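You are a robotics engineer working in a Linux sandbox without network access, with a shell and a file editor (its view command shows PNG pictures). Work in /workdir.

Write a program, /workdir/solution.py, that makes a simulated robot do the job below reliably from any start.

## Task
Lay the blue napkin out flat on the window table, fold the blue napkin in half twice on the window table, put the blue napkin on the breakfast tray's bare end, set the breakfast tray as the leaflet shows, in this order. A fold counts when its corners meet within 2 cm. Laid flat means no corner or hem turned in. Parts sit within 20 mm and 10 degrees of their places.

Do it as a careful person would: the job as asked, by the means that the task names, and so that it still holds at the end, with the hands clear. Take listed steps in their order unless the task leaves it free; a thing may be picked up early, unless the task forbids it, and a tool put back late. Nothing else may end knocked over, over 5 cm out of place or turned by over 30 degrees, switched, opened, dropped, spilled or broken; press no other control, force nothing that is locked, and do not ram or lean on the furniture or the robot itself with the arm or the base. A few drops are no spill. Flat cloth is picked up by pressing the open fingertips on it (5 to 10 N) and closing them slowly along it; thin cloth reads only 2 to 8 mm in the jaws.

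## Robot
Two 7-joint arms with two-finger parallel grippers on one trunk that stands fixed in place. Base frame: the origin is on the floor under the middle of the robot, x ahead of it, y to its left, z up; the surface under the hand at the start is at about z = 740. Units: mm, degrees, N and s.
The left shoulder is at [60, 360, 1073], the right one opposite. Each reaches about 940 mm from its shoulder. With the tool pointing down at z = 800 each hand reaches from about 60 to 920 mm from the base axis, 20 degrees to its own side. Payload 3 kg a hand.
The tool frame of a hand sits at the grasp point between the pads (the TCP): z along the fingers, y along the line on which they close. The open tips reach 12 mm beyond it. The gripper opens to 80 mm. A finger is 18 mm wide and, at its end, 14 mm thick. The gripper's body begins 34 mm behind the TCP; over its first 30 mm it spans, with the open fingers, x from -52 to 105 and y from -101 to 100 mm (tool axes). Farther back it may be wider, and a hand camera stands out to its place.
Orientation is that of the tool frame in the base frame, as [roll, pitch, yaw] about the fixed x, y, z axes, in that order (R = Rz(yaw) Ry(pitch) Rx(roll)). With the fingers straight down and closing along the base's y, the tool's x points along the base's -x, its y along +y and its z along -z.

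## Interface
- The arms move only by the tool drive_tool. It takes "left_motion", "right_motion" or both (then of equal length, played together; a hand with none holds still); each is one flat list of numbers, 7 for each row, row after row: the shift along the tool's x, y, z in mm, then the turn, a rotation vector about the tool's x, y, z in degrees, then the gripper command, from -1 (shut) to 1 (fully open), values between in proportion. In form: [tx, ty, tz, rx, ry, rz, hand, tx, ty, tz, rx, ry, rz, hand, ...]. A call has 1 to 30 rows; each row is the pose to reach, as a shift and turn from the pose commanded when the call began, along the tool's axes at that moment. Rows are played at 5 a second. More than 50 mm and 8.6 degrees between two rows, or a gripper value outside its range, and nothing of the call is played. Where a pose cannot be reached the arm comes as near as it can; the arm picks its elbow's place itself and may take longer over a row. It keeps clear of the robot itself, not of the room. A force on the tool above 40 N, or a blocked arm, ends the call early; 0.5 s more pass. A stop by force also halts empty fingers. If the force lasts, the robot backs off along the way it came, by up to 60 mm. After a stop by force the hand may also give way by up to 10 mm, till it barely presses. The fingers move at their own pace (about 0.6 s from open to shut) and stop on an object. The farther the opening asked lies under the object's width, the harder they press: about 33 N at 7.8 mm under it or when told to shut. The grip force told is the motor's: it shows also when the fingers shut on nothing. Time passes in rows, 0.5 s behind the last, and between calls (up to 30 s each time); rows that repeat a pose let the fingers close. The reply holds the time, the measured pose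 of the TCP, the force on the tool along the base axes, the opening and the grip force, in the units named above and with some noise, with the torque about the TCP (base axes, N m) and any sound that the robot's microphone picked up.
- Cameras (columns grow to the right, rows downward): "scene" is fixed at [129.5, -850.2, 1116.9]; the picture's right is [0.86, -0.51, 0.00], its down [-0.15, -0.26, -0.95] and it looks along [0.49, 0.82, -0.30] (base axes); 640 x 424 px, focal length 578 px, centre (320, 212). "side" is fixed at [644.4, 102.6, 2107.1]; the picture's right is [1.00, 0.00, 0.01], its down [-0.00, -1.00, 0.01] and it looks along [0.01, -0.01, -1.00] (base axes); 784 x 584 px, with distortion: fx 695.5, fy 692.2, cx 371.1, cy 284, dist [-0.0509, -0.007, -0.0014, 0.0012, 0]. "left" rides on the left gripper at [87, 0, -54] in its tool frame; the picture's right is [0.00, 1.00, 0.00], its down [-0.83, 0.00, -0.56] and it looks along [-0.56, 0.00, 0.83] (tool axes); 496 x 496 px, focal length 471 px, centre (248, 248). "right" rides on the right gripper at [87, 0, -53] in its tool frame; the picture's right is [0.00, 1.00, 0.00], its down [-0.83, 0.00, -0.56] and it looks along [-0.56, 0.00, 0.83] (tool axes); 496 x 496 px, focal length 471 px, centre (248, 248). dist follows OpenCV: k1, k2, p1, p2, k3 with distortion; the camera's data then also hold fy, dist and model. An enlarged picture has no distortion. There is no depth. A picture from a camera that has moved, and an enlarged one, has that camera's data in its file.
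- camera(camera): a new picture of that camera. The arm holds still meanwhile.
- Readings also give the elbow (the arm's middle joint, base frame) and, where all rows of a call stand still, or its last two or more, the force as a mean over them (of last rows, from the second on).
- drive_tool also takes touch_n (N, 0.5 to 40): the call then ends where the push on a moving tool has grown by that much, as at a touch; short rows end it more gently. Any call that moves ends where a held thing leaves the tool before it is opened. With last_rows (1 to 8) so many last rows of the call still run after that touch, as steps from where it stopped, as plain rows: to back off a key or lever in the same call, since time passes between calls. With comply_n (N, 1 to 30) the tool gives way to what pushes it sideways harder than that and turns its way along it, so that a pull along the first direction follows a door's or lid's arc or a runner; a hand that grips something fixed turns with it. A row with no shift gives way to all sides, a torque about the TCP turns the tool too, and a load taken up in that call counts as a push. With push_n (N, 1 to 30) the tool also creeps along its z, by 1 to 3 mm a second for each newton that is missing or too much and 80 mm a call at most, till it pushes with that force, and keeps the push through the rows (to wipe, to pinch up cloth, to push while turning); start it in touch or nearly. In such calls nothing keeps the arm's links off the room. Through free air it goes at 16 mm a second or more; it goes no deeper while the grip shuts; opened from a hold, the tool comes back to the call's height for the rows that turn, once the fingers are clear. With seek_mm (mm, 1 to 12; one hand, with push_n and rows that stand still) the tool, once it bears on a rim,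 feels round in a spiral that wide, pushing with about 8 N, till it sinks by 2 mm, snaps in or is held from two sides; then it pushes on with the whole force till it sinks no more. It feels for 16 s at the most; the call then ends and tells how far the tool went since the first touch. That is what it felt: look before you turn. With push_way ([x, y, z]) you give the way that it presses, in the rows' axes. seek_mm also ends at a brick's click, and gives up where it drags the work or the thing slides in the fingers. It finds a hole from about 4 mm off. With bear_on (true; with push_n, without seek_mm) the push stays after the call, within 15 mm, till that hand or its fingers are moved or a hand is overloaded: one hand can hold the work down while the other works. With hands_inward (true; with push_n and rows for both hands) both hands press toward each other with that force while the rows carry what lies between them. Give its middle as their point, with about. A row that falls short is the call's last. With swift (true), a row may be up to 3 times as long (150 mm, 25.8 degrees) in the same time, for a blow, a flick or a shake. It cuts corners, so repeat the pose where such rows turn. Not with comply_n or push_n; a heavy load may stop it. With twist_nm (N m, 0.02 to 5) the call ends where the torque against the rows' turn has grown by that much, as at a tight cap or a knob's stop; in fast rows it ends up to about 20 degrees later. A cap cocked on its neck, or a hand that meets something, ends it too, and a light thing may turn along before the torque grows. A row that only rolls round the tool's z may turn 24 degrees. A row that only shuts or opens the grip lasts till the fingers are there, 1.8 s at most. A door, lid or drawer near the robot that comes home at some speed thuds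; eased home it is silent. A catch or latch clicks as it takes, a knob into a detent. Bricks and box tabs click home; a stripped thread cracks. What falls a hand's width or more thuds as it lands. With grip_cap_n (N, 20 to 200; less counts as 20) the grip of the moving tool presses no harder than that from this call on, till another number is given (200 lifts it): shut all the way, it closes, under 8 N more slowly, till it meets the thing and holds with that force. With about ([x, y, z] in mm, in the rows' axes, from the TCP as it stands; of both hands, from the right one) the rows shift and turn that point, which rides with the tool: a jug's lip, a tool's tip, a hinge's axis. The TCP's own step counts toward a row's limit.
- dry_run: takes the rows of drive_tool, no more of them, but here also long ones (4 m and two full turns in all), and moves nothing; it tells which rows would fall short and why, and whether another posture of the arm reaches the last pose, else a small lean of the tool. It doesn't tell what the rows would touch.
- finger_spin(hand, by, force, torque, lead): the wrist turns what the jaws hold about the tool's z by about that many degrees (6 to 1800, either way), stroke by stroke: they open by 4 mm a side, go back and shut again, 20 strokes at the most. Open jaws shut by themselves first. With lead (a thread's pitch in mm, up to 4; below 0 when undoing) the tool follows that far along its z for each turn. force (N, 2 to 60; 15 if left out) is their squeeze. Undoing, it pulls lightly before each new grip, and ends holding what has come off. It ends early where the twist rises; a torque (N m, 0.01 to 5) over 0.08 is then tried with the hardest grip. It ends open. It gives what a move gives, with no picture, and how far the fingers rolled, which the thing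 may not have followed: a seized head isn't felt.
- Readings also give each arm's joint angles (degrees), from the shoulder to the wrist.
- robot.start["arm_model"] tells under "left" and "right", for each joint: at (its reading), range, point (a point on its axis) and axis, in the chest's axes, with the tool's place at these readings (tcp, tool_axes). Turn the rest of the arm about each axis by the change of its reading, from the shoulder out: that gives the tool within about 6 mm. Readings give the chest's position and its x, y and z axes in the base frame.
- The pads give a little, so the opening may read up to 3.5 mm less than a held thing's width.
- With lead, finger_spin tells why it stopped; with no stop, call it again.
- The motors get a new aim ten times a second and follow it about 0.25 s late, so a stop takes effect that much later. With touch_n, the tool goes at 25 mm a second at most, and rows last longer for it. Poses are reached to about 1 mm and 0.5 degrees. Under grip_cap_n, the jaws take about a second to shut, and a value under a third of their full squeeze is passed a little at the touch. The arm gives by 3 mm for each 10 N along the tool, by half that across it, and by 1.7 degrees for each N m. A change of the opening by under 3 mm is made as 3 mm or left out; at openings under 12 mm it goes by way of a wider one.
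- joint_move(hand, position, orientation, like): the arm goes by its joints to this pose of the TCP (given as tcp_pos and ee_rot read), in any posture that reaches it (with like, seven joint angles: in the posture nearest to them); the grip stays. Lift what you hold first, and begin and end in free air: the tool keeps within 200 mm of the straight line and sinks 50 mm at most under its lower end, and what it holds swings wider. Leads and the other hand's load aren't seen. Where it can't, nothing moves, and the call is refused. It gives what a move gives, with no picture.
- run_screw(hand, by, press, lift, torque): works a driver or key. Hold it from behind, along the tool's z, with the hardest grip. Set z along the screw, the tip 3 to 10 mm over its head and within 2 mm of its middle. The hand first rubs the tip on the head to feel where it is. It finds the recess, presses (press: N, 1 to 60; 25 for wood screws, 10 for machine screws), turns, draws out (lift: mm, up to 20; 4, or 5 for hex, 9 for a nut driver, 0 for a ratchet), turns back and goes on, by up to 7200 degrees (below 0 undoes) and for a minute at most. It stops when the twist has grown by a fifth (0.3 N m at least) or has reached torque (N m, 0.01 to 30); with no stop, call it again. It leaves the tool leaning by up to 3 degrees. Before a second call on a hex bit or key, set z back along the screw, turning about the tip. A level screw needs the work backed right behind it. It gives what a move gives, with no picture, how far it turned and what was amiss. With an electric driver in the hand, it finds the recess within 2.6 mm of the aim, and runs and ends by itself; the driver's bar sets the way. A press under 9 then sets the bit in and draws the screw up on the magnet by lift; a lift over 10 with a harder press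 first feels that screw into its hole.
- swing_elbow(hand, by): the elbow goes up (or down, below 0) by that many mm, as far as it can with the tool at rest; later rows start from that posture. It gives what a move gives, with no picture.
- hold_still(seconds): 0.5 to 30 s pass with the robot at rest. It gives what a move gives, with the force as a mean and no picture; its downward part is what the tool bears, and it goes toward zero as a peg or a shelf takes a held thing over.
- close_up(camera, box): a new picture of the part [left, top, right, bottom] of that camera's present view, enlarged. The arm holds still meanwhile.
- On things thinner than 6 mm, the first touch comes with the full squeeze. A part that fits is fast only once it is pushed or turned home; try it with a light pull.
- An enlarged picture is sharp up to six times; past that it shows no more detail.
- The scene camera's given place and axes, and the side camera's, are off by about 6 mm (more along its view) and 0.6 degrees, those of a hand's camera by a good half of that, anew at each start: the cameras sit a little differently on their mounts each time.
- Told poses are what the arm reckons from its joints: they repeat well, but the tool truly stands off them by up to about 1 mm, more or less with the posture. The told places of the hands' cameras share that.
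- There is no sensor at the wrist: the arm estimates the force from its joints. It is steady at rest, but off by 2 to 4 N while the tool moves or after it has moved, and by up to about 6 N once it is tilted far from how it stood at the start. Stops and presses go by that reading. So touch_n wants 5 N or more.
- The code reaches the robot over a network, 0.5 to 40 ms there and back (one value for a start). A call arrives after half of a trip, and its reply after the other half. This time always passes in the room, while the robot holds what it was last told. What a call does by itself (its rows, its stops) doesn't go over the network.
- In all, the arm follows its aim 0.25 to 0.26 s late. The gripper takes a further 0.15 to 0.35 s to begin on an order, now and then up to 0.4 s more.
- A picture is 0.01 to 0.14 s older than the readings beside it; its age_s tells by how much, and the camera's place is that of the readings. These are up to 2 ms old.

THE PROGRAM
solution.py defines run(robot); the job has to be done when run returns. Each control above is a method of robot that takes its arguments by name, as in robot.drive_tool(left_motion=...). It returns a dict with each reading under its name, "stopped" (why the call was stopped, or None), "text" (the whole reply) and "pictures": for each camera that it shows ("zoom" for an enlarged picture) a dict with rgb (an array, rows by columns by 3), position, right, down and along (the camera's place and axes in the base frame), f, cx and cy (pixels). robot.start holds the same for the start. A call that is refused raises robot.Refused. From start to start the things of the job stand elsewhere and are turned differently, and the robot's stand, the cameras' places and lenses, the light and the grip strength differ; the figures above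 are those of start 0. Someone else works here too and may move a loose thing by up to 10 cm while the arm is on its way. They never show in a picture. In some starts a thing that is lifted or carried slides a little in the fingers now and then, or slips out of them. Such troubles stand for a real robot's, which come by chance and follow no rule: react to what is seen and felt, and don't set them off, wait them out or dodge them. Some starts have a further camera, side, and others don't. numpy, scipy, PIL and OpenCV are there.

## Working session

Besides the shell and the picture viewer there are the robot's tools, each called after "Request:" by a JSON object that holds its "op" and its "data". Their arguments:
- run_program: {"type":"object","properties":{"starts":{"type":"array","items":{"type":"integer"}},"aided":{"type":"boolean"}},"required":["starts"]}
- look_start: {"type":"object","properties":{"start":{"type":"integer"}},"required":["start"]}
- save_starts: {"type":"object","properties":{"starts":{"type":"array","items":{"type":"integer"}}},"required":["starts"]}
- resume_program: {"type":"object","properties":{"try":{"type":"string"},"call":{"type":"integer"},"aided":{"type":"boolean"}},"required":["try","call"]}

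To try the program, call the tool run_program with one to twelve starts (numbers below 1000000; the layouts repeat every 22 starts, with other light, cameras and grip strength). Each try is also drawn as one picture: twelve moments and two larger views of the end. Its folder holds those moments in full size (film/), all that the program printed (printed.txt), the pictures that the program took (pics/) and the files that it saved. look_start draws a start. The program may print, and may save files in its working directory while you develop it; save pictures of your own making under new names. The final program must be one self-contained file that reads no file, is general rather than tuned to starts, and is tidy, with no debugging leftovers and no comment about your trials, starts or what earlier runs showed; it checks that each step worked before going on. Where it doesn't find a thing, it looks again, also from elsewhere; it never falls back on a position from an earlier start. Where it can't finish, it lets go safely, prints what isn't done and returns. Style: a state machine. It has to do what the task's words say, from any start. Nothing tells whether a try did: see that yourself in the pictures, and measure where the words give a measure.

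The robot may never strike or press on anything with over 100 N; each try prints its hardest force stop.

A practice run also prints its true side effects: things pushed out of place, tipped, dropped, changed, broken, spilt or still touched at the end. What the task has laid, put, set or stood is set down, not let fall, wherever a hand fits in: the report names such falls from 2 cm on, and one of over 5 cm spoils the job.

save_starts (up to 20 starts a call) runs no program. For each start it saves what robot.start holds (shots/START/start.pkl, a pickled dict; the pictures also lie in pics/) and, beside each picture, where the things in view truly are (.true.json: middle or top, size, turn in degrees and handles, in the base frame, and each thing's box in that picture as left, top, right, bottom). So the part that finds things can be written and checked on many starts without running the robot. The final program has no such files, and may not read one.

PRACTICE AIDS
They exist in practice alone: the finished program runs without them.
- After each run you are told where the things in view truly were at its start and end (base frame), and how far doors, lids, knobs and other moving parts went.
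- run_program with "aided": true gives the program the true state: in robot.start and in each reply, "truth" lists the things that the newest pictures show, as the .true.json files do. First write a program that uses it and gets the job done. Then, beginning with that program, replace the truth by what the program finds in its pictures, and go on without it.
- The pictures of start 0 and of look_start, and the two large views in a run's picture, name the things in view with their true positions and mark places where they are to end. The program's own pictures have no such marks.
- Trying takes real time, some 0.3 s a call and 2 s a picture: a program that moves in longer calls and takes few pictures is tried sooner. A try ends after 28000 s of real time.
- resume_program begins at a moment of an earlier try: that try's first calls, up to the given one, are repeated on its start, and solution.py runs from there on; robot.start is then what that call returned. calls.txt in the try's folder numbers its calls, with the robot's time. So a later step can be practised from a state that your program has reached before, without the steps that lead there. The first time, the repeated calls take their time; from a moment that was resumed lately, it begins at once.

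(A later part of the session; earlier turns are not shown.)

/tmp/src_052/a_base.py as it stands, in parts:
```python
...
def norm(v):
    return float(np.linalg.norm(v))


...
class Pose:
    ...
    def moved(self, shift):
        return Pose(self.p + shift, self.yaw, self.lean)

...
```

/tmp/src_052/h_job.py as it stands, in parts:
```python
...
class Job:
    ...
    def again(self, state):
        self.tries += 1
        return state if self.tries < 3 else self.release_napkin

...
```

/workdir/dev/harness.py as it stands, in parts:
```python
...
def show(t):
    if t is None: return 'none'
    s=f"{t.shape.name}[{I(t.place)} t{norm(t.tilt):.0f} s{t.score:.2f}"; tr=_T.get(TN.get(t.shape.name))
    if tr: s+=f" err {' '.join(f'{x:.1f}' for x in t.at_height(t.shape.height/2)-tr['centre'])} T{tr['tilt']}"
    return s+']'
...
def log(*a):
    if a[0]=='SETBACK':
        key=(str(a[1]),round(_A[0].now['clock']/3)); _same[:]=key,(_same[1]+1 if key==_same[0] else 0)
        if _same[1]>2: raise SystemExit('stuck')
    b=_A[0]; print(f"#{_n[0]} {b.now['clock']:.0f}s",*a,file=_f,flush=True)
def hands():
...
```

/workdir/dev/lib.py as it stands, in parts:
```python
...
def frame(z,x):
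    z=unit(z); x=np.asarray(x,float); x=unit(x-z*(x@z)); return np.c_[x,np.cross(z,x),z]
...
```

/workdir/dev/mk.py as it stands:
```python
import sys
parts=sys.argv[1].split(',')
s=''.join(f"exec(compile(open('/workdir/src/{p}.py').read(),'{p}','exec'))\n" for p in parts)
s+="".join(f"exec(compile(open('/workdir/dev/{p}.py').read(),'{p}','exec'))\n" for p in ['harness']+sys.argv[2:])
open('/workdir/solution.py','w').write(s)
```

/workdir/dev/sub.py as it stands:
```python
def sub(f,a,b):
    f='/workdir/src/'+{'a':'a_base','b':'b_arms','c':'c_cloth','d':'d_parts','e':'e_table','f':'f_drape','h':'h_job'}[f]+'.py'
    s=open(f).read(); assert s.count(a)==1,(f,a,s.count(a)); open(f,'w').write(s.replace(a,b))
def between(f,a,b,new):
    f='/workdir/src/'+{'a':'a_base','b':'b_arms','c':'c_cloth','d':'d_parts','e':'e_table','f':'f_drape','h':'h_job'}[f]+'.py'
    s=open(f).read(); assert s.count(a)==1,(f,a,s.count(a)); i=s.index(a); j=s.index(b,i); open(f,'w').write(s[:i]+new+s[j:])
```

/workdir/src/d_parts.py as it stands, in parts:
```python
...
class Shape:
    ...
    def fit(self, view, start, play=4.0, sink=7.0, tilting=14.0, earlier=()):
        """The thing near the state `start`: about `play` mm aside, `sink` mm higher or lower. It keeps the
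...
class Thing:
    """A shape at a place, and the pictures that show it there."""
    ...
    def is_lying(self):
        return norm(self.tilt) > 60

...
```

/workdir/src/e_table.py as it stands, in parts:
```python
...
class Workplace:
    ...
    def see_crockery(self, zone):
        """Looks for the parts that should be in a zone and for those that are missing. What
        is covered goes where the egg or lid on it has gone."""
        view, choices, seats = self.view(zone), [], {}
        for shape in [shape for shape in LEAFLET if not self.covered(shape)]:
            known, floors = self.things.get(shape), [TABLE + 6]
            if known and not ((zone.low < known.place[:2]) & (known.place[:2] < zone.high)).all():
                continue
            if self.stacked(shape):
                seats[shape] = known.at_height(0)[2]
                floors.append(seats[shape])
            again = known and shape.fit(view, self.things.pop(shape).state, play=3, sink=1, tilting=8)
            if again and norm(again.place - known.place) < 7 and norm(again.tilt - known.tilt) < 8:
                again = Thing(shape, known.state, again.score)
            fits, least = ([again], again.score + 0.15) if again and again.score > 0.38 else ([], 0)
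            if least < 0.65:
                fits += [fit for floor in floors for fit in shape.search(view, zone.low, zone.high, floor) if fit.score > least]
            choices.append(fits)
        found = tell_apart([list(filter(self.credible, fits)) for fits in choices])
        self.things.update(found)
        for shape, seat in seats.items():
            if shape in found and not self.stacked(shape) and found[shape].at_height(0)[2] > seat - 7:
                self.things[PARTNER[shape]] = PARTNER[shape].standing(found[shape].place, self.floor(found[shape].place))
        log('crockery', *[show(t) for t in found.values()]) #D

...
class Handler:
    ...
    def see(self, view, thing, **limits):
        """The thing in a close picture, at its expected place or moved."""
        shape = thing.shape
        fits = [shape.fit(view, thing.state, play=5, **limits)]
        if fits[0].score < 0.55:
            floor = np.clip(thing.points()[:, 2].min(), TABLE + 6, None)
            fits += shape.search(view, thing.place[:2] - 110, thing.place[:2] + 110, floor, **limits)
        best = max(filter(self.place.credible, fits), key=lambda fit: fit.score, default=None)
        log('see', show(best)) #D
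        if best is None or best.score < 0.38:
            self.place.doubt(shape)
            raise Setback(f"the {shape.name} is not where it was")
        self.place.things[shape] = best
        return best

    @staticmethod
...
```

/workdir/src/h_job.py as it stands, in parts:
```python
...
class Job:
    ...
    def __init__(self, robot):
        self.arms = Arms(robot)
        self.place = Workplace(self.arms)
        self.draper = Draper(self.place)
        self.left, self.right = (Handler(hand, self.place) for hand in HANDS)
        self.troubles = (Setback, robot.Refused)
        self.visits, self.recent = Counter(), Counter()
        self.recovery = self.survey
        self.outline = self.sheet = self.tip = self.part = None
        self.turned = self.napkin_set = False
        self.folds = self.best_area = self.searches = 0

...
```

```bash
cd /workdir && sed -n 261,505p src/f_drape.py
```

```text
        along, choices, inward = unit(hem.left - hem.right), {hand: [] for hand in HANDS}, {}
        shares = (1.0, 0.5, 0.0) if hem.length > 280 else (0.4, 0.0)
        for (hand, end), share in itertools.product(zip(HANDS, (hem.left, hem.right)), shares):
            slant = share * np.clip((180 - outline.wedge(end)[0]) / 90, 0, 1)
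            spot = Spot(end - along * SIDE[hand] * 13 * (1 - slant), unit(hem.inward - along * SIDE[hand] * slant))
            for cost, pose in self.stances(hand, self.pinch_point(spot), spot.inward, self.JAWS, wrap(90 - azimuth(along))):
                choices[hand].append((cost + 4 * (1 - share), pose))
                inward[pose] = spot.inward
        poses = self.best_pair(*choices.values())
        if poses and not self.pinch(poses, self.JAWS, {hand: inward[pose] for hand, pose in poses.items()}):
            raise Setback("the pinch has missed the napkin")
        return bool(poses)

    def hang(self, middle, lean):
        """Lifts the napkin with both hands and draws them apart till the hem between them is all but taut."""
        arms, pair, pulls = self.arms, Pair(self.arms, slack=14), []
        self.carry(pair.swing(130, middle, lean=lean), ease=2)
        while pair.span < CLOTH - 30 and not (len(pulls) > 1 and pulls[-1] - min(pulls) > 2.5):
            pair.span += 10
            self.carry([pair.station(middle, lean=lean)], ease=0, dwell=2)
            pulls.append((arms.force("right")[1] - arms.force("left")[1]) / 2)
        pair.span -= 8
        log('taut', round(pair.span), np.round(pulls, 1), hands(), cloth()) #D
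        return pair

    def lay_away(self):
        """Draws the napkin by its far hem over the table's edge and lays it down."""
        pair = self.hang(self.point(110, 0, 345), 0)
        self.carry([pair.station(self.point(x, 0, z)) for x, z in ((-55, 335), (-55, 170), (125, 100), (303, 28))], speed=170)
        log('laid away', hands(), cloth()) #D
        self.let_go(*HANDS)

    def lay_toward(self):
        """Lays the napkin from the far side, and leaves the held hem hanging over the table's edge."""
        pair = self.hang(self.point(200, 0, 345), 15)
        self.carry([pair.station(self.point(x, 0, z), lean=lean) for x, z, lean in
                    ((346, 330, 38), (341, 295, 38), (91, 55, 10), (-19, 28, 0))], speed=150)
        log('laid toward', hands(), cloth()) #D
        self.let_go(*HANDS)

    def slide(self, hem):
        """Presses on the napkin near its far hem and draws it from the table's edge to the middle."""
        arms, place, choices, ways = self.arms, self.place, {hand: [] for hand in HANDS}, {}
        along, middle = unit(hem.left - hem.right), (hem.left + hem.right) / 2
        for hand, depth, angle in itertools.product(HANDS, (50, 80, 110), range(0, 180, 20)):
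            aside = SIDE[hand] * min(hem.length / 2 - 12, 120)
            goal = self.point(CLOTH + 17 - depth, aside, 0)
            way = at(goal[:2] - middle - along * aside - hem.inward * depth, 0)
            for cost, pose in self.stances(hand, goal, heading(angle), 0)[:3]:
                if all(place.clearance(pose.moved(-way * t), [0], place.others()) > 5 for t in (0.3, 0.6, 1)):
                    choices[hand].append((cost + depth / 15, pose))
                    ways[pose] = way
        ends = self.best_pair(*choices.values())
        if ends is None:
            raise Setback("the hands cannot get at the napkin's far hem")
        log('slide', [I([*(p.p - ways[p]), p.yaw, *p.lean]) for p in ends.values()]) #D
        self.touch_down({hand: end.moved(-ways[end]) for hand, end in ends.items()}, 0, 10)
        count = int(max(norm(ways[end]) for end in ends.values()) / 14) + 1
        rows = {hand: [arms.pose(hand).moved(ways[end] * (i + 1) / count) for i in range(count)] for hand, end in ends.items()}
        arms.play(rows, dict.fromkeys(HANDS, [0] * count), push_n=10)
        log('slid', hands(), cloth()) #D
        arms.move({hand: [arms.pose(hand).raised(50)] for hand in HANDS})

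    def smooth(self, sheet, index):
        """One hand holds the near hem down while the other strokes along it, out over a corner that is turned over."""
        arms, corner = self.arms, sheet.corners[index]
        hand = "left" if corner[1] > sheet.centre[1] else "right"
        anchor, outward = OTHER[hand], across(sheet.along) * SIDE[hand]
        end, length = corner + sheet.along * 20 - outward * 4, 1.5 * sheet.cuts[index] + 35
        way = at(outward * length, 0)
        stances = {hand: [(cost, pose.moved(-way)) for cost, pose in self.stances(hand, end, sheet.along, 0)],
                   anchor: self.stances(anchor, end - outward * (CLOTH - 20), sheet.along, 0)}
        poses = self.best_pair(stances["left"], stances["right"])
        if poses is None:
            raise Setback("the hands cannot get at the napkin's corner")
        self.touch_down(poses, 0, 4)
        arms.grip([anchor], [0] * 5, push_n=16, bear_on=True)
        here = arms.pose(hand)
        arms.play({hand: [here.moved(way * t) for t in np.linspace(0, 1, 13)[1:]]}, {hand: [0] * 12}, push_n=4)
        log('stroked', hands(), cloth()) #D
        for lifted in (hand, anchor):
            arms.move({lifted: [arms.pose(lifted).raised(50)]})

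    def shove(self, sheet, spots, goal, angle):
        """Presses fingertips on the napkin, at `spots` given in its own axes from its middle, then slides
        the middle to `goal` and turns it by `angle`. A single hand does so with open jaws."""
        arms, place, opening, ease = self.arms, self.place, 80 * (len(spots) == 1), 1 + abs(angle) / 90

        def course(hand, end, count):
            return [Pose(at(goal + (sheet.centre - goal) * (1 - t) ** ease + spin(angle * t)[:2, :2] @ (spots[hand] @ sheet.axes), end.p[2]),
                         end.yaw - angle * (1 - t), end.lean) for t in np.linspace(0, 1, count)]

        def feasible(hand, end):
            return all(arms.reachable(hand, pose.moved(6 * pose.axes[:, 2])) and place.clearance(pose, [opening], place.others()) > 4
                       for pose in course(hand, end, 4)[:-1])

        choices = []
        for hand, spot in spots.items():
            point = goal + spin(angle)[:2, :2] @ (spot @ sheet.axes)
            stances = [stance for way in range(0, 180, 90 if opening else 30)
                       for stance in self.stances(hand, point, heading(way), opening, -angle)[::1 if opening else 2]]
            choices.append([(cost, course(hand, end, 4)) for cost, end in stances if feasible(hand, end)])
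        for choice in sorted(itertools.product(*choices), key=lambda choice: sum(cost for cost, _ in choice)):
            courses = dict(zip(spots, (poses for _, poses in choice)))
            if opening or all(map(arms.apart, courses["left"], courses["right"])):
                break
        else:
            raise Setback("the hands cannot get at the napkin")
        log('shove', [I([*c[0].p, c[0].yaw, *c[0].lean]) for c in courses.values()]) #D
        self.touch_down({hand: poses[0] for hand, poses in courses.items()}, opening, self.PRESS)
        count = 2 + int(max(abs(angle) / 6.5, *(norm(poses[-1].p - poses[0].p) / 11 for poses in courses.values())))
        rows = {hand: [pose.moved(arms.pose(hand).p - poses[0].p) for pose in course(hand, poses[-1], count + 1)[1:]]
                for hand, poses in courses.items()}
        arms.play(rows, dict.fromkeys(spots, [opening] * count), push_n=self.PRESS)
        log('shoved', hands(), cloth()) #D
        arms.move({hand: [arms.pose(hand).raised(50)] for hand in spots})

    def pat(self, hand, point, closings, opening):
        stances = [stance for closing in closings for stance in self.stances(hand, point, closing, opening)]
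        if stances:
            self.touch_down({hand: min(stances, key=lambda stance: stance[0])[1]}, opening, 20)
            self.arms.move({hand: [self.arms.pose(hand).raised(50)]})

    def crease(self, sheet, hands):
        """Presses the new fold flat along its length, and the corners that have been brought together."""
        half = sheet.size / 2
        for hand in hands:
            self.place.withdraw(OTHER[hand])
            for inset in (56, 100):
                self.pat(hand, sheet.centre + (half - (8, inset)) * (1, SIDE[hand]) @ sheet.axes, [across(sheet.along)], 74)
            self.pat(hand, sheet.centre + (half - (15, 18)) * (-1, SIDE[hand]) @ sheet.axes, [across(sheet.along), sheet.along], 0)
        log('creased', globals()['hands'](), cloth()) #D

    @staticmethod
    def grip_spots(sheet):
        """Where to press on the napkin, in its own axes, to slide it over the table's edge or back."""
        near = Clamp.OVERHANG + 27 - sheet.size[0] / 2
        if sheet.size[1] > 250:
            return {hand: vec(near, SIDE[hand] * 110) for hand in HANDS}
        return {"left": vec(85, 57), "right": vec(near, -57)} if sheet.size[0] > 250 else {"left": vec(near, 0)}

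    def pull_in(self, sheet):
        """Slides a folded napkin that hangs over the table's edge back onto the table."""
        self.shove(sheet, self.grip_spots(sheet), sheet.centre + (50, 0), -azimuth(sheet.along))

    def turn(self, sheet):
        """Turns the strip till its length points away from the robot."""
        spots = {"left": vec(-55, 90), "right": vec(55, -125)}
        self.shove(sheet, spots, self.point(185, 0, 0)[:2], -90 - azimuth(sheet.along))

    def turn_round(self, sheet):
        """Turns the folded napkin till its last fold, which is stiff enough to carry it by, faces the robot."""
        goal = vec(self.place.edge + 128, sheet.centre[1])
        self.shove(sheet, {"left": vec(0, 0)}, goal, 180 - azimuth(sheet.along))

    def clamp(self, sheet, hands):
        """Slides the near hem out over the table's edge, scoops it up with the lower fingers and takes it
        by its faces: at its ends with two hands, at its middle with one."""
        arms, clamp = self.arms, Clamp(self.place, hands, sheet.size[1])
        self.shove(sheet, self.grip_spots(sheet), clamp.point(sheet.size[0] / 2 - Clamp.OVERHANG, 0), -azimuth(sheet.along))

        def route(*stops):
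            return {hand: [clamp.station(*stop)[hand] for stop in stops] for hand in hands}

        self.place.approach({hand: Pose(self.point(40, 190 * SIDE[hand] * (len(hands) - 1), 250), -60 * SIDE[hand]) for hand in hands}, 44)
        aside = max(0.0, 145 - clamp.half) * (len(hands) - 1)
        for hand, pose in clamp.station(40, 230, 70, aside / 5).items():
            entry = pose.moved(vec(0, SIDE[hand] * aside, 0))
            if not (arms.swing(hand, entry, level=True) or arms.swing(hand, entry.moved(vec(20, 30 * SIDE[hand], 30)), level=True)):
                raise Setback("a hand finds no way to the table's edge")
        if arms.move(route((-55, 90, 85), (-55, -12, 85)), opening=dict.fromkeys(hands, 44)) or arms.move(
                route((-17, -12, 85)), speed=100) or arms.move(
                route((-20, 0, 85), (-25, 12, 85), (-27, 23, 85), (-26, 27, 85), (-17, 24, 85)), speed=50, ease=0):
            for hand in 2 * list(hands):
                arms.move({hand: route((-70, -12, 85))[hand]}, speed=60)
            raise Setback("a hand has met something at the table's edge")
        widths = np.array([44, 36, 27, 18, 9, 0, 0])
        arms.play(route(*((-17, 2 + width / 2, 85) for width in widths[:-1])), dict.fromkeys(hands, widths[1:]))
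        log('clamped', globals()['hands'](), cloth()) #D
        if not self.holds(*hands) or max(map(arms.width, hands)) > 5.5:
            self.unclamp(*hands)
            raise Setback("the jaws have not got the hem flat")
        return clamp

    def unclamp(self, *hands):
        """Lifts the upper fingers off the hem and draws the lower ones out from under it."""
        arms, poses = self.arms, {hand: self.arms.pose(hand) for hand in hands}
        upward = {hand: pose.axes[:, 1] * np.sign(pose.axes[2, 1]) for hand, pose in poses.items()}
        arms.play({hand: [poses[hand].moved(upward[hand] * rise) for rise in (0, 4, 8, 10)] for hand in hands},
                  dict.fromkeys(hands, [14, 20, 20, 20]))
        lean = poses[hands[0]].lean[0]
        back, rise = vec(-np.sign(lean), 0, 0), vec(0, 0, 1)
        shifts = (36 * back + 40 * np.cos(np.radians(abs(lean) + 20)) * rise, 50 * back + 80 * rise)
        arms.move({hand: [arms.pose(hand).moved(shift) for shift in shifts] for hand in hands}, speed=120)
        self.place.untwist(*hands)

    def see_corner(self, hand, expected):
        """Where the hems of the lying layer meet, near the robot on that hand's side."""
        view, outward = self.look(hand), vec(-1, SIDE[hand])
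        middle = expected - 20 * outward
        outline = Outline(view, (self.place.edge - 1, middle[1] - 65), middle + 65, TABLE + 1)
        keep(outline, view) #D
        tip = outline.points[np.argmax(outline.points @ outward)]
        rim, corner = (tip - outline.rim[outline.sure]) * outward, np.zeros(2)
        for axis in (0, 1, 0):
            hem = rim[(np.abs(rim[:, 1 - axis] - 28) < 22) & (np.abs(rim[:, axis]) < 0.3 * rim[:, 1 - axis] + 8)]
            if len(hem) > 20:
                corner[axis] = np.polyval(np.polyfit(hem[:, 1 - axis], hem[:, axis], 1), corner[1 - axis])
        log('corner', hand, I(tip - corner * outward), 'tip', I(tip), 'expected', I(expected)) #D
        return tip - corner * outward

    def fold(self, sheet):
        """Lifts the napkin by its near hem, draws it over the table's edge till half of it lies on the
        table, and brings the held corners back onto the lying ones."""
        clamp = self.clamp(sheet, HANDS)
        self.carry([clamp.station(*stop) for stop in ((-10, 40, 75), (20, 150, 50, 7), (30, 220, 28, 7), (40, 345, 0))], ease=2)
        stops, reach = [(-55, 335), (-55, 170), (100, 130)], 304
        for _ in range(2):
            self.carry([clamp.station(x, z, 0) for x, z in stops + [(reach, 97)]], 170)
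            log('dragged', hands(), cloth()) #D
            self.carry([clamp.station(205, 135, 0), clamp.station(105, 85, -18)], 110)
            log('over', hands(), cloth()) #D
            marks = [clamp.point(0, SIDE[hand] * sheet.size[1] / 2) for hand in HANDS]
            depths, asides = np.transpose([self.see_corner(hand, mark + (25, 0)) - mark for hand, mark in zip(HANDS, marks)])
            if depths.min() > 12:
                break
            stops, reach = [(205, 135)], reach + min(22, 40 - depths.max())
        aside = vec(0, asides.mean() if np.ptp(asides) < 20 else min(asides, key=abs), 0)
        depths = np.minimum(depths + (4.5 if sheet.size[1] > 250 else 10), 52)
        self.carry([{hand: clamp.station(depth, 22, 50)[hand].moved(aside) for hand, depth in zip(HANDS, depths)}], 90)
        log('back', hands(), cloth()) #D
        self.unclamp(*HANDS)

    def shift(self, sheet, goal):
        """Carries the folded napkin by its near hem to the tray and draws it over the table's edge and
        the tray's rim, so that all layers trail, till its middle is at `goal`."""
        clamp = self.clamp(sheet, ["left"])
        self.carry([clamp.station(*stop) for stop in ((-10, 35, 75), (20, 120, 50, 12), (15, 190, 22, 12), (-50, 195, 0))], 150)
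        end, aside = goal - clamp.origin[:2]
        stations = [{"left": clamp.station(*stop)["left"].moved(vec(0, aside, 0))}
                    for stop in ((-55, 90, 0), (-10, 75, 0), (50, 70, -10), (130, 55, -18), (end + 60, 33, -22))]
        self.carry(stations[:1], 130, dwell=2)
        self.carry(stations[1:], 130)
        log('shift laid', hands(), cloth()) #D
        self.unclamp("left")
```

```bash
cd /workdir && python - <<'EOF'
exec(open('/workdir/dev/sub.py').read())
sub('e','''        self.place.things[shape] = best
        return best
''','''        if best.is_lying() and thing.is_lying() and thing.views and norm(best.place - thing.place) < 30:
            joint = shape.fit(view, best.state, play=3, sink=16, earlier=thing.views[:2] + thing.views[2:][-1:])
            best = joint if joint.score > 0.38 else best
            log('joint', show(joint)) #D
        self.place.things[shape] = best
        return best
''')
sub('e','''"""The thing in a close picture, at its expected place or moved."""''','''"""The thing in a close picture, at its expected place or moved. How far away a lying
        thing is, and which way it points, takes the earlier pictures as well."""''')
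sub('e','again = Thing(shape, known.state, again.score)','again = Thing(shape, known.state, again.score, known.views or again.views)')
EOF
cat > dev/build.py <<'EOF'
import re,sys
head='''"""Lays the napkin out flat, folds it twice, puts it on the tray and sets the tray as the leaflet shows.

`Job`, at the end, is the state machine. It works through a `Draper` for the napkin and a `Handler`
for each hand's crockery; these share a `Workplace`, which holds what the hand cameras have shown,
and move by `Arms`. Lengths are in mm, angles in degrees and forces in N, all in the base frame.
"""
'''
s=head+''.join(open(f'/workdir/src/{p}.py').read() for p in 'a_base b_arms c_cloth d_parts e_table f_drape h_job'.split())
s=''.join(l for l in s.splitlines(True) if not l.rstrip().endswith('#D'))
open(sys.argv[1] if len(sys.argv)>1 else '/workdir/solution.py','w').write(s)
compile(s,'solution','exec')
L=s.split('\n'); print(len(L),'lines; >120:',sum(len(l)>120 for l in L),'max',max(map(len,L)))
EOF
python dev/build.py /tmp/final.py; python -m pyflakes /tmp/final.py 2>&1 | head; python dev/mk.py a_base,b_arms,c_cloth,d_parts,e_table,f_drape,h_job e16; cat solution.py
```

```text
1998 lines; >120: 46 max 150
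python3.13: No module named pyflakes
exec(compile(open('/workdir/src/a_base.py').read(),'a_base','exec'))
exec(compile(open('/workdir/src/b_arms.py').read(),'b_arms','exec'))
exec(compile(open('/workdir/src/c_cloth.py').read(),'c_cloth','exec'))
exec(compile(open('/workdir/src/d_parts.py').read(),'d_parts','exec'))
exec(compile(open('/workdir/src/e_table.py').read(),'e_table','exec'))
exec(compile(open('/workdir/src/f_drape.py').read(),'f_drape','exec'))
exec(compile(open('/workdir/src/h_job.py').read(),'h_job','exec'))
exec(compile(open('/workdir/dev/harness.py').read(),'harness','exec'))
exec(compile(open('/workdir/dev/e16.py').read(),'e16','exec'))
```

```bash
cd /workdir && python - <<'EOF'
exec(open('/workdir/dev/sub.py').read())
sub('h','self.troubles = (Setback, robot.Refused)','self.troubles = (Setback, robot.Refused, ValueError, LookupError)')
s=open('dev/harness.py').read()
s=s.replace("""    if a[0]=='SETBACK':
""","""    if a[0]=='SETBACK':
        if isinstance(a[1],(ValueError,LookupError)):
            import traceback; print('EXC',''.join(traceback.format_exception(a[1]))[-900:],file=_f,flush=True)
""")
open('dev/harness.py','w').write(s)
EOF
cat dev/sum.py dev/cs.py dev/lg.sh; ls runs | tail -3
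```

```text
import sys,glob,re
run=sys.argv[1]; only=[int(a) for a in sys.argv[2:]]
for d in sorted(glob.glob(f'/workdir/runs/{run}_start*'),key=lambda d:int(d.split('start')[1])):
    S=int(d.split('start')[1]); out=[]
    if only and S not in only: continue
    for l in open(d+'/log.txt'):
        m=re.match(r'#(\d+) (\d+)s (.*)',l.strip())
        if not m: continue
        n,t,r=m.groups(); op=re.search(r'open ([\d.]+)',r); op=op.group(1).lstrip('0') if op else ''
        if r.startswith(('LOOK','TRAY')):
            k=r[5] if r[0]=='L' else 'T'; g=re.search(r'gaps ([\d ]*)',r).group(1).split() or ['?']; sz=re.search(r'size (\d+) (\d+) span (\d+) (\d+).*cuts ([-\d ]+) dent',r).groups()
            big=min(int(sz[0]),int(sz[1]))>300
            out.append(f"|#{n} {t}s "+((f"L{op}"+('['+sz[4].replace(' ',',')+']' if big else '')) if k=='0' else 'F'+k+'g'+','.join(g[:2] if k=='1' else g[-1:])+f'({sz[0]}x{sz[1]}/{sz[2]}x{sz[3]})')+('FLAT' if 'flat True' in r else ''))
        elif r.startswith('stroked'): out.append('stroke')
        elif r.startswith('drawn'): out.append('d'+'/'.join(r.split()[2:7:2]))
        elif r.startswith('side'): out.append('side'+r.split()[1])
        elif r.startswith('opened'): out.append('open'+op)
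        elif r.startswith('hems'): out.append(r[4:].split('stalls')[0].replace(' ','').replace('),(',' ').strip('[()]'))
        elif r.startswith('taut'): out.append('taut'+r.split()[1])
        elif r.startswith('laid'): out.append(r.split()[1]+op)
        elif r.startswith('slid '): out.append('slid'+op)
        elif r.startswith('pinched') and re.search(r' w0\.[0-5] ',r): out.append('miss')
        elif r.startswith('SETBACK'): out.append('SB:'+re.sub(r' L\[.*','',r[8:]).replace("the napkin",'').replace('place on','').replace("'s rim can be pinched",'pl')[:34])
        elif r.startswith('STOP'): out.append('STOP:'+r[20:70])
        elif r.startswith(('FOLD','TRAY')): out.append(r.split()[0]+'g'+re.search(r'gaps ([\d ]+)',r).group(1).strip().replace(' ',','))
        elif r.startswith('NOTE'): out.append('note')
        elif r.startswith('no far'): out.append('nofar')
    print(S,re.sub(' +',' ',' '.join(out)))
import sys,glob,re
run=sys.argv[1]
for f in sorted(glob.glob(f'/workdir/runs/{run}_start*/log.txt'),key=lambda f:int(f.split('start')[1].split('/')[0])):
    S=f.split('start')[1].split('/')[0]
    if sys.argv[2:] and S not in sys.argv[2:]: continue
    out=[]
    for l in open(f):
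        w=l.split(); k=w[2]
        if k=='down': out.append(f"{w[0]} {w[-2]}{float(w[-1]):+.0f}")
        elif k=='FAULT': out.append('FAULT')
        elif k in('SETBACK','STOP','REFUSED'): out.append(w[0]+' !'+re.sub(r' L\[.*','',' '.join(w[3:]))[:60])
        elif k=='steer': out.append(w[0]+' short '+' '.join(w[4:7]))
        elif k=='END': out.append(w[1]+' END '+' '.join(re.findall(r'err ([-\d. ]+) T',l)))
        elif k=='REVIEW': out.append(w[1]+' REVIEW '+l.split('gaps')[1].split('|')[0])
    print(S,':','; '.join(out))
#!/bin/bash
# lg.sh RUNDIR [from-line] : compact log
tail -n +${2:-1} /workdir/runs/$1/log.txt | sed -E 's/ sides [0-9 ]+diag [0-9 ]+/ /; s/ flat (True|False)//; s/ open [0-9.]+$//' | cut -c1-${W:-200} | head -${N:-45}
053_start70
053_start82
053_start85
```

Request:
{"op": "run_program", "data": {"starts": [13,220,221,222,223,225,226,228,229,236], "aided": true}}

```text
start 13: the program ran to its end; ended at 628 s after 342 calls; force stops 0; side effects: none; picture: runs/054_start13/film.png
truly, at the start (base frame, mm): blue napkin middle [748.0, 146.0, 760.0], its own corners [[712.0, 177.0, 741.0], [801.0, 240.0, 742.0], [715.0, 94.0, 754.0], [677.0, 50.0, 750.0]], 20% lying open; window table top [925.0, 150.0, 740.0], turned -90.0 degrees; breakfast tray's bare end top [673.0, 475.0, 747.0], turned -90.0 degrees; coffee bowl middle [765.0, -125.0, 782.0], turned -90.0 degrees; egg cup middle [781.0, -317.0, 761.0], turned 28.0 degrees; butter pot middle [560.0, -155.0, 760.0], turned -169.0 degrees; boiled egg middle [715.0, -220.0, 780.0], turned -90.0 degrees; butter pot lid middle [648.0, -133.0, 767.0], turned -157.0 degrees; crockery board middle [710.0, -160.0, 751.0], turned -90.0 degrees; breakfast tray middle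 [745.0, 475.0, 750.0], turned -90.0 degrees
truly, at the end (base frame, mm): blue napkin middle [675.0, 477.0, 750.0], its own corners [[593.0, 395.0, 748.0], [597.0, 401.0, 748.0], [595.0, 393.0, 750.0], [594.0, 398.0, 749.0]], 25% lying open; window table top [925.0, 150.0, 740.0], turned -90.0 degrees; breakfast tray's bare end top [673.0, 475.0, 747.0], turned -90.0 degrees; coffee bowl middle [853.0, 527.0, 777.0], turned -90.0 degrees; egg cup middle [883.0, 404.0, 768.0], turned 58.0 degrees; butter pot middle [806.0, 405.0, 767.0], turned -169.0 degrees; boiled egg middle [883.0, 404.0, 793.0], turned -62.0 degrees; butter pot lid middle [807.0, 405.0, 795.0], turned -157.0 degrees; breakfast tray middle [745.0, 475.0, 750.0], turned -90.0 degrees; crockery board middle [710.0, -160.0, 751.0], turned -90.0 degrees

start 220: the program ran to its end; ended at 569 s after 311 calls; force stops 1, the hardest at 40 N; side effects: none; picture: runs/054_start220/film.png
truly, at the start (base frame, mm): blue napkin middle [757.0, 113.0, 761.0], its own corners [[747.0, 140.0, 741.0], [803.0, 209.0, 749.0], [728.0, 68.0, 749.0], [687.0, 24.0, 741.0]], 17% lying open; window table top [925.0, 100.0, 740.0], turned -90.0 degrees; breakfast tray's bare end top [673.0, 425.0, 747.0], turned -90.0 degrees; coffee bowl middle [762.0, -184.0, 782.0], turned -92.0 degrees; egg cup middle [777.0, -312.0, 773.0], turned -56.0 degrees; butter pot middle [586.0, -90.0, 760.0], turned 93.0 degrees; boiled egg middle [709.0, -278.0, 780.0], turned -92.0 degrees; butter pot lid middle [637.0, -249.0, 767.0], turned 59.0 degrees; crockery board middle [706.0, -217.0, 751.0], turned -92.0 degrees; breakfast tray middle [745.0, 425.0, 750.0], turned -90.0 degrees
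truly, at the end (base frame, mm): blue napkin middle [672.0, 423.0, 749.0], its own corners [[595.0, 343.0, 748.0], [591.0, 348.0, 752.0], [590.0, 347.0, 751.0], [593.0, 341.0, 748.0]], 26% lying open; window table top [925.0, 100.0, 740.0], turned -90.0 degrees; breakfast tray's bare end top [673.0, 425.0, 747.0], turned -90.0 degrees; coffee bowl middle [858.0, 482.0, 777.0], turned -94.0 degrees; egg cup middle [887.0, 356.0, 768.0], turned 8.0 degrees; butter pot middle [806.0, 360.0, 767.0], turned 153.0 degrees; boiled egg middle [887.0, 356.0, 793.0], turned -51.0 degrees; butter pot lid middle [806.0, 361.0, 795.0], turned 84.0 degrees; breakfast tray middle [745.0, 425.0, 750.0], turned -90.0 degrees; crockery board middle [706.0, -218.0, 751.0], turned -92.0 degrees

start 221: the program ran to its end; ended at 1009 s after 529 calls; force stops 0; side effects: none; picture: runs/054_start221/film.png
truly, at the start (base frame, mm): blue napkin middle [705.0, 59.0, 760.0], its own corners [[712.0, 94.0, 741.0], [781.0, 141.0, 746.0], [658.0, 7.0, 751.0], [604.0, 1.0, 752.0]], 21% lying open; window table top [925.0, 50.0, 740.0], turned -90.0 degrees; breakfast tray's bare end top [673.0, 375.0, 747.0], turned -90.0 degrees; coffee bowl middle [765.0, -225.0, 782.0], turned -90.0 degrees; egg cup middle [561.0, -219.0, 761.0], turned 165.0 degrees; butter pot middle [663.0, -400.0, 760.0], turned -74.0 degrees; boiled egg middle [715.0, -320.0, 780.0], turned -90.0 degrees; butter pot lid middle [632.0, -305.0, 767.0], turned -90.0 degrees; crockery board middle [710.0, -260.0, 751.0], turned -90.0 degrees; breakfast tray middle [745.0, 375.0, 750.0], turned -90.0 degrees
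truly, at the end (base frame, mm): blue napkin middle [672.0, 373.0, 750.0], its own corners [[588.0, 295.0, 750.0], [583.0, 300.0, 749.0], [586.0, 296.0, 748.0], [613.0, 289.0, 748.0]], 27% lying open; window table top [925.0, 50.0, 740.0], turned -90.0 degrees; breakfast tray's bare end top [673.0, 375.0, 747.0], turned -90.0 degrees; coffee bowl middle [850.0, 425.0, 777.0], turned -85.0 degrees; egg cup middle [881.0, 308.0, 768.0], turned -105.0 degrees; butter pot middle [802.0, 308.0, 767.0], turned -15.0 degrees; boiled egg middle [881.0, 308.0, 795.0], turned -90.0 degrees; butter pot lid middle [803.0, 309.0, 795.0], turned -90.0 degrees; breakfast tray middle [745.0, 375.0, 750.0], turned -90.0 degrees; crockery board middle [710.0, -261.0, 751.0], turned -90.0 degrees
take_neighbour: no place on the napkin's rim can be pinched
take_neighbour: no place on the napkin's rim can be pinched

start 222: the program ran to its end; ended at 963 s after 482 calls; force stops 2, the hardest at 48 N; side effects: none; picture: runs/054_start222/film.png
truly, at the start (base frame, mm): blue napkin middle [734.0, -50.0, 761.0], its own corners [[727.0, -28.0, 741.0], [821.0, 9.0, 746.0], [679.0, -101.0, 744.0], [627.0, -83.0, 742.0]], 20% lying open; window table top [925.0, -50.0, 740.0], turned -90.0 degrees; breakfast tray's bare end top [673.0, 275.0, 747.0], turned -90.0 degrees; coffee bowl middle [765.0, -325.0, 782.0], turned -90.0 degrees; egg cup middle [823.0, -480.0, 767.0], turned -172.0 degrees; butter pot middle [653.0, -498.0, 760.0], turned 151.0 degrees; boiled egg middle [715.0, -420.0, 780.0], turned -90.0 degrees; butter pot lid middle [632.0, -405.0, 767.0], turned -90.0 degrees; breakfast tray middle [745.0, 275.0, 750.0], turned -90.0 degrees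; crockery board middle [710.0, -360.0, 751.0], turned -90.0 degrees
truly, at the end (base frame, mm): blue napkin middle [708.0, -47.0, 742.0], its own corners [[547.0, -211.0, 742.0], [868.0, -199.0, 741.0], [874.0, 116.0, 743.0], [539.0, 119.0, 746.0]], 97% lying open; window table top [925.0, -50.0, 740.0], turned -90.0 degrees; breakfast tray's bare end top [673.0, 275.0, 747.0], turned -90.0 degrees; coffee bowl middle [765.0, -325.0, 782.0], turned -90.0 degrees; egg cup middle [823.0, -480.0, 767.0], turned -172.0 degrees; butter pot middle [653.0, -498.0, 760.0], turned 151.0 degrees; boiled egg middle [715.0, -420.0, 780.0], turned -90.0 degrees; butter pot lid middle [632.0, -405.0, 767.0], turned -90.0 degrees; crockery board middle [710.0, -360.0, 751.0], turned -90.0 degrees
lay_toward: the napkin has slipped out
fold_once: a hand has met something at the table's edge
fold_once: a hand has met something at the table's edge
take_neighbour: no place on the napkin's rim can be pinched

start 223: the program ran to its end; ended at 588 s after 324 calls; force stops 0; side effects: none; picture: runs/054_start223/film.png
truly, at the start (base frame, mm): blue napkin middle [755.0, 51.0, 759.0], its own corners [[747.0, 77.0, 741.0], [790.0, 158.0, 750.0], [720.0, -1.0, 754.0], [667.0, -19.0, 744.0]], 21% lying open; window table top [925.0, 50.0, 740.0], turned -90.0 degrees; breakfast tray's bare end top [673.0, 375.0, 747.0], turned -90.0 degrees; coffee bowl middle [765.0, -225.0, 782.0], turned -90.0 degrees; egg cup middle [709.0, -388.0, 761.0], turned -170.0 degrees; butter pot middle [791.0, -401.0, 760.0], turned 121.0 degrees; boiled egg middle [715.0, -320.0, 780.0], turned -90.0 degrees; butter pot lid middle [624.0, -277.0, 767.0], turned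 116.0 degrees; breakfast tray middle [745.0, 375.0, 750.0], turned -90.0 degrees; crockery board middle [710.0, -260.0, 751.0], turned -90.0 degrees
truly, at the end (base frame, mm): blue napkin middle [665.0, 377.0, 749.0], its own corners [[582.0, 297.0, 749.0], [583.0, 299.0, 754.0], [589.0, 295.0, 748.0], [582.0, 299.0, 748.0]], 25% lying open; window table top [925.0, 50.0, 740.0], turned -90.0 degrees; breakfast tray's bare end top [673.0, 375.0, 747.0], turned -90.0 degrees; coffee bowl middle [851.0, 425.0, 777.0], turned -89.0 degrees; egg cup middle [882.0, 305.0, 768.0], turned -109.0 degrees; butter pot middle [803.0, 308.0, 767.0], turned 121.0 degrees; boiled egg middle [882.0, 305.0, 795.0], turned -87.0 degrees; butter pot lid middle [803.0, 309.0, 795.0], turned 116.0 degrees; breakfast tray middle [745.0, 375.0, 750.0], turned -90.0 degrees; crockery board middle [710.0, -260.0, 751.0], turned -90.0 degrees

start 225: the program ran to its end; ended at 560 s after 310 calls; force stops 0; side effects: none; picture: runs/054_start225/film.png
truly, at the start (base frame, mm): blue napkin middle [730.0, 114.0, 760.0], its own corners [[746.0, 153.0, 741.0], [786.0, 193.0, 747.0], [680.0, 57.0, 741.0], [630.0, 59.0, 747.0]], 20% lying open; window table top [925.0, 100.0, 740.0], turned -90.0 degrees; breakfast tray's bare end top [673.0, 425.0, 747.0], turned -90.0 degrees; coffee bowl middle [765.0, -175.0, 782.0], turned -90.0 degrees; egg cup middle [559.0, -136.0, 761.0], turned 29.0 degrees; butter pot middle [707.0, -360.0, 760.0], turned 13.0 degrees; boiled egg middle [715.0, -270.0, 780.0], turned -90.0 degrees; butter pot lid middle [656.0, -180.0, 767.0], turned 155.0 degrees; crockery board middle [710.0, -210.0, 751.0], turned -90.0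 degrees; breakfast tray middle [745.0, 425.0, 750.0], turned -90.0 degrees
truly, at the end (base frame, mm): blue napkin middle [670.0, 425.0, 749.0], its own corners [[591.0, 342.0, 748.0], [584.0, 355.0, 751.0], [584.0, 353.0, 750.0], [588.0, 344.0, 748.0]], 27% lying open; window table top [925.0, 100.0, 740.0], turned -90.0 degrees; breakfast tray's bare end top [673.0, 425.0, 747.0], turned -90.0 degrees; coffee bowl middle [853.0, 480.0, 777.0], turned -91.0 degrees; egg cup middle [882.0, 358.0, 768.0], turned 118.0 degrees; butter pot middle [806.0, 360.0, 767.0], turned 12.0 degrees; boiled egg middle [882.0, 358.0, 794.0], turned -89.0 degrees; butter pot lid middle [806.0, 360.0, 795.0], turned -179.0 degrees; breakfast tray middle [745.0, 425.0, 750.0], turned -90.0 degrees; crockery board middle [710.0, -211.0, 751.0], turned -90.0 degrees

start 226: the program ran to its end; ended at 840 s after 453 calls; force stops 0; side effects: none; picture: runs/054_start226/film.png
truly, at the start (base frame, mm): blue napkin middle [672.0, 42.0, 758.0], its own corners [[674.0, 65.0, 741.0], [730.0, 140.0, 745.0], [646.0, 11.0, 753.0], [594.0, -47.0, 749.0]], 20% lying open; window table top [925.0, 50.0, 740.0], turned -90.0 degrees; breakfast tray's bare end top [673.0, 375.0, 747.0], turned -90.0 degrees; coffee bowl middle [774.0, -235.0, 782.0], turned -92.0 degrees; egg cup middle [710.0, -396.0, 761.0], turned -57.0 degrees; butter pot middle [799.0, -405.0, 760.0], turned -72.0 degrees; boiled egg middle [721.0, -328.0, 780.0], turned -92.0 degrees; butter pot lid middle [650.0, -239.0, 767.0], turned 141.0 degrees; breakfast tray middle [745.0, 375.0, 750.0], turned -90.0 degrees; crockery board middle [718.0, -268.0, 751.0], turned -92.0 degrees
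truly, at the end (base frame, mm): blue napkin middle [672.0, 373.0, 750.0], its own corners [[598.0, 291.0, 748.0], [592.0, 297.0, 760.0], [590.0, 295.0, 759.0], [600.0, 301.0, 749.0]], 26% lying open; window table top [925.0, 50.0, 740.0], turned -90.0 degrees; breakfast tray's bare end top [673.0, 375.0, 747.0], turned -90.0 degrees; coffee bowl middle [850.0, 428.0, 777.0], turned -90.0 degrees; egg cup middle [880.0, 309.0, 768.0], turned -58.0 degrees; butter pot middle [804.0, 309.0, 767.0], turned -43.0 degrees; boiled egg middle [880.0, 309.0, 793.0], turned -87.0 degrees; butter pot lid middle [805.0, 309.0, 795.0], turned 170.0 degrees; breakfast tray middle [745.0, 375.0, 750.0], turned -90.0 degrees; crockery board middle [719.0, -268.0, 751.0], turned -92.0 degrees
take_neighbour: no place on the napkin's rim can be pinched

start 228: the program ran to its end; ended at 578 s after 324 calls; force stops 0; side effects: none; picture: runs/054_start228/film.png
truly, at the start (base frame, mm): blue napkin middle [716.0, 63.0, 760.0], its own corners [[721.0, 94.0, 741.0], [766.0, 163.0, 752.0], [681.0, -27.0, 741.0], [641.0, -21.0, 741.0]], 20% lying open; window table top [925.0, 50.0, 740.0], turned -90.0 degrees; breakfast tray's bare end top [673.0, 375.0, 747.0], turned -90.0 degrees; coffee bowl middle [765.0, -225.0, 782.0], turned -90.0 degrees; egg cup middle [844.0, -319.0, 768.0], turned -14.0 degrees; butter pot middle [609.0, -215.0, 772.0], turned 31.0 degrees; boiled egg middle [715.0, -320.0, 780.0], turned -90.0 degrees; butter pot lid middle [632.0, -305.0, 767.0], turned -90.0 degrees; crockery board middle [710.0, -260.0, 751.0], turned -90.0 degrees; breakfast tray middle [745.0, 375.0, 750.0], turned -90.0 degrees
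truly, at the end (base frame, mm): blue napkin middle [667.0, 377.0, 749.0], its own corners [[583.0, 297.0, 748.0], [584.0, 299.0, 750.0], [592.0, 294.0, 748.0], [585.0, 299.0, 748.0]], 25% lying open; window table top [925.0, 50.0, 740.0], turned -90.0 degrees; breakfast tray's bare end top [673.0, 375.0, 747.0], turned -90.0 degrees; coffee bowl middle [856.0, 427.0, 777.0], turned -84.0 degrees; egg cup middle [888.0, 303.0, 768.0], turned 17.0 degrees; butter pot middle [810.0, 305.0, 767.0], turned 92.0 degrees; boiled egg middle [888.0, 303.0, 795.0], turned -91.0 degrees; butter pot lid middle [809.0, 305.0, 795.0], turned -90.0 degrees; breakfast tray middle [745.0, 375.0, 750.0], turned -90.0 degrees; crockery board middle [711.0, -261.0, 751.0], turned -90.0 degrees

start 229: the program ran to its end; ended at 587 s after 324 calls; force stops 0; side effects: none; picture: runs/054_start229/film.png
truly, at the start (base frame, mm): blue napkin middle [684.0, 140.0, 760.0], its own corners [[674.0, 174.0, 741.0], [752.0, 217.0, 742.0], [643.0, 74.0, 741.0], [596.0, 64.0, 750.0]], 20% lying open; window table top [925.0, 150.0, 740.0], turned -90.0 degrees; breakfast tray's bare end top [673.0, 475.0, 747.0], turned -90.0 degrees; coffee bowl middle [765.0, -125.0, 782.0], turned -90.0 degrees; egg cup middle [768.0, -319.0, 761.0], turned -17.0 degrees; butter pot middle [624.0, -300.0, 760.0], turned 30.0 degrees; boiled egg middle [715.0, -220.0, 780.0], turned -90.0 degrees; butter pot lid middle [615.0, -132.0, 767.0], turned 123.0 degrees; crockery board middle [710.0, -160.0, 751.0], turned -90.0 degrees; breakfast tray middle [745.0, 475.0, 750.0], turned -90.0 degrees
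truly, at the end (base frame, mm): blue napkin middle [666.0, 470.0, 749.0], its own corners [[591.0, 389.0, 748.0], [586.0, 392.0, 752.0], [584.0, 390.0, 751.0], [587.0, 388.0, 750.0]], 25% lying open; window table top [925.0, 150.0, 740.0], turned -90.0 degrees; breakfast tray's bare end top [673.0, 475.0, 747.0], turned -90.0 degrees; coffee bowl middle [853.0, 527.0, 777.0], turned -3.0 degrees; egg cup middle [882.0, 406.0, 768.0], turned 45.0 degrees; butter pot middle [803.0, 409.0, 767.0], turned 31.0 degrees; boiled egg middle [882.0, 406.0, 795.0], turned -60.0 degrees; butter pot lid middle [803.0, 409.0, 795.0], turned 124.0 degrees; breakfast tray middle [745.0, 475.0, 750.0], turned -90.0 degrees; crockery board middle [710.0, -160.0, 751.0], turned -90.0 degrees

start 236: the program ran to its end; ended at 980 s after 494 calls; force stops 1, the hardest at 40 N; side effects: none; picture: runs/054_start236/film.png
truly, at the start (base frame, mm): blue napkin middle [752.0, 150.0, 760.0], its own corners [[763.0, 183.0, 741.0], [830.0, 225.0, 742.0], [713.0, 99.0, 755.0], [647.0, 91.0, 752.0]], 21% lying open; window table top [925.0, 150.0, 740.0], turned -90.0 degrees; breakfast tray's bare end top [673.0, 475.0, 747.0], turned -90.0 degrees; coffee bowl middle [771.0, -129.0, 782.0], turned -90.0 degrees; egg cup middle [597.0, -281.0, 767.0], turned 108.0 degrees; butter pot middle [590.0, -30.0, 760.0], turned 33.0 degrees; boiled egg middle [720.0, -224.0, 780.0], turned -90.0 degrees; butter pot lid middle [629.0, -188.0, 767.0], turned -145.0 degrees; crockery board middle [715.0, -164.0, 751.0], turned -90.0 degrees
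truly, at the end (base frame, mm): blue napkin middle [702.0, 173.0, 742.0], its own corners [[867.0, 9.0, 741.0], [543.0, 6.0, 741.0], [530.0, 336.0, 745.0], [862.0, 332.0, 747.0]], 97% lying open; window table top [925.0, 150.0, 740.0], turned -90.0 degrees; breakfast tray's bare end top [673.0, 475.0, 747.0], turned -90.0 degrees; coffee bowl middle [771.0, -129.0, 782.0], turned -90.0 degrees; egg cup middle [597.0, -281.0, 767.0], turned 108.0 degrees; butter pot middle [590.0, -30.0, 760.0], turned 33.0 degrees; boiled egg middle [720.0, -224.0, 780.0], turned -90.0 degrees; butter pot lid middle [629.0, -188.0, 767.0], turned -145.0 degrees; crockery board middle [715.0, -164.0, 751.0], turned -90.0 degrees
take_corner: the pinch has missed the napkin
take_corner: the pinch has missed the napkin
slide_napkin: the hands cannot get at the napkin's far hem
slide_napkin: the hands cannot get at the napkin's far hem
take_neighbour: no place on the napkin's rim can be pinched
take_neighbour: no place on the napkin's rim can be pinched
take_neighbour: no place on the napkin's rim can be pinched
take_neighbour: no place on the napkin's rim can be pinched
fold_once: a hand has met something at the table's edge
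```

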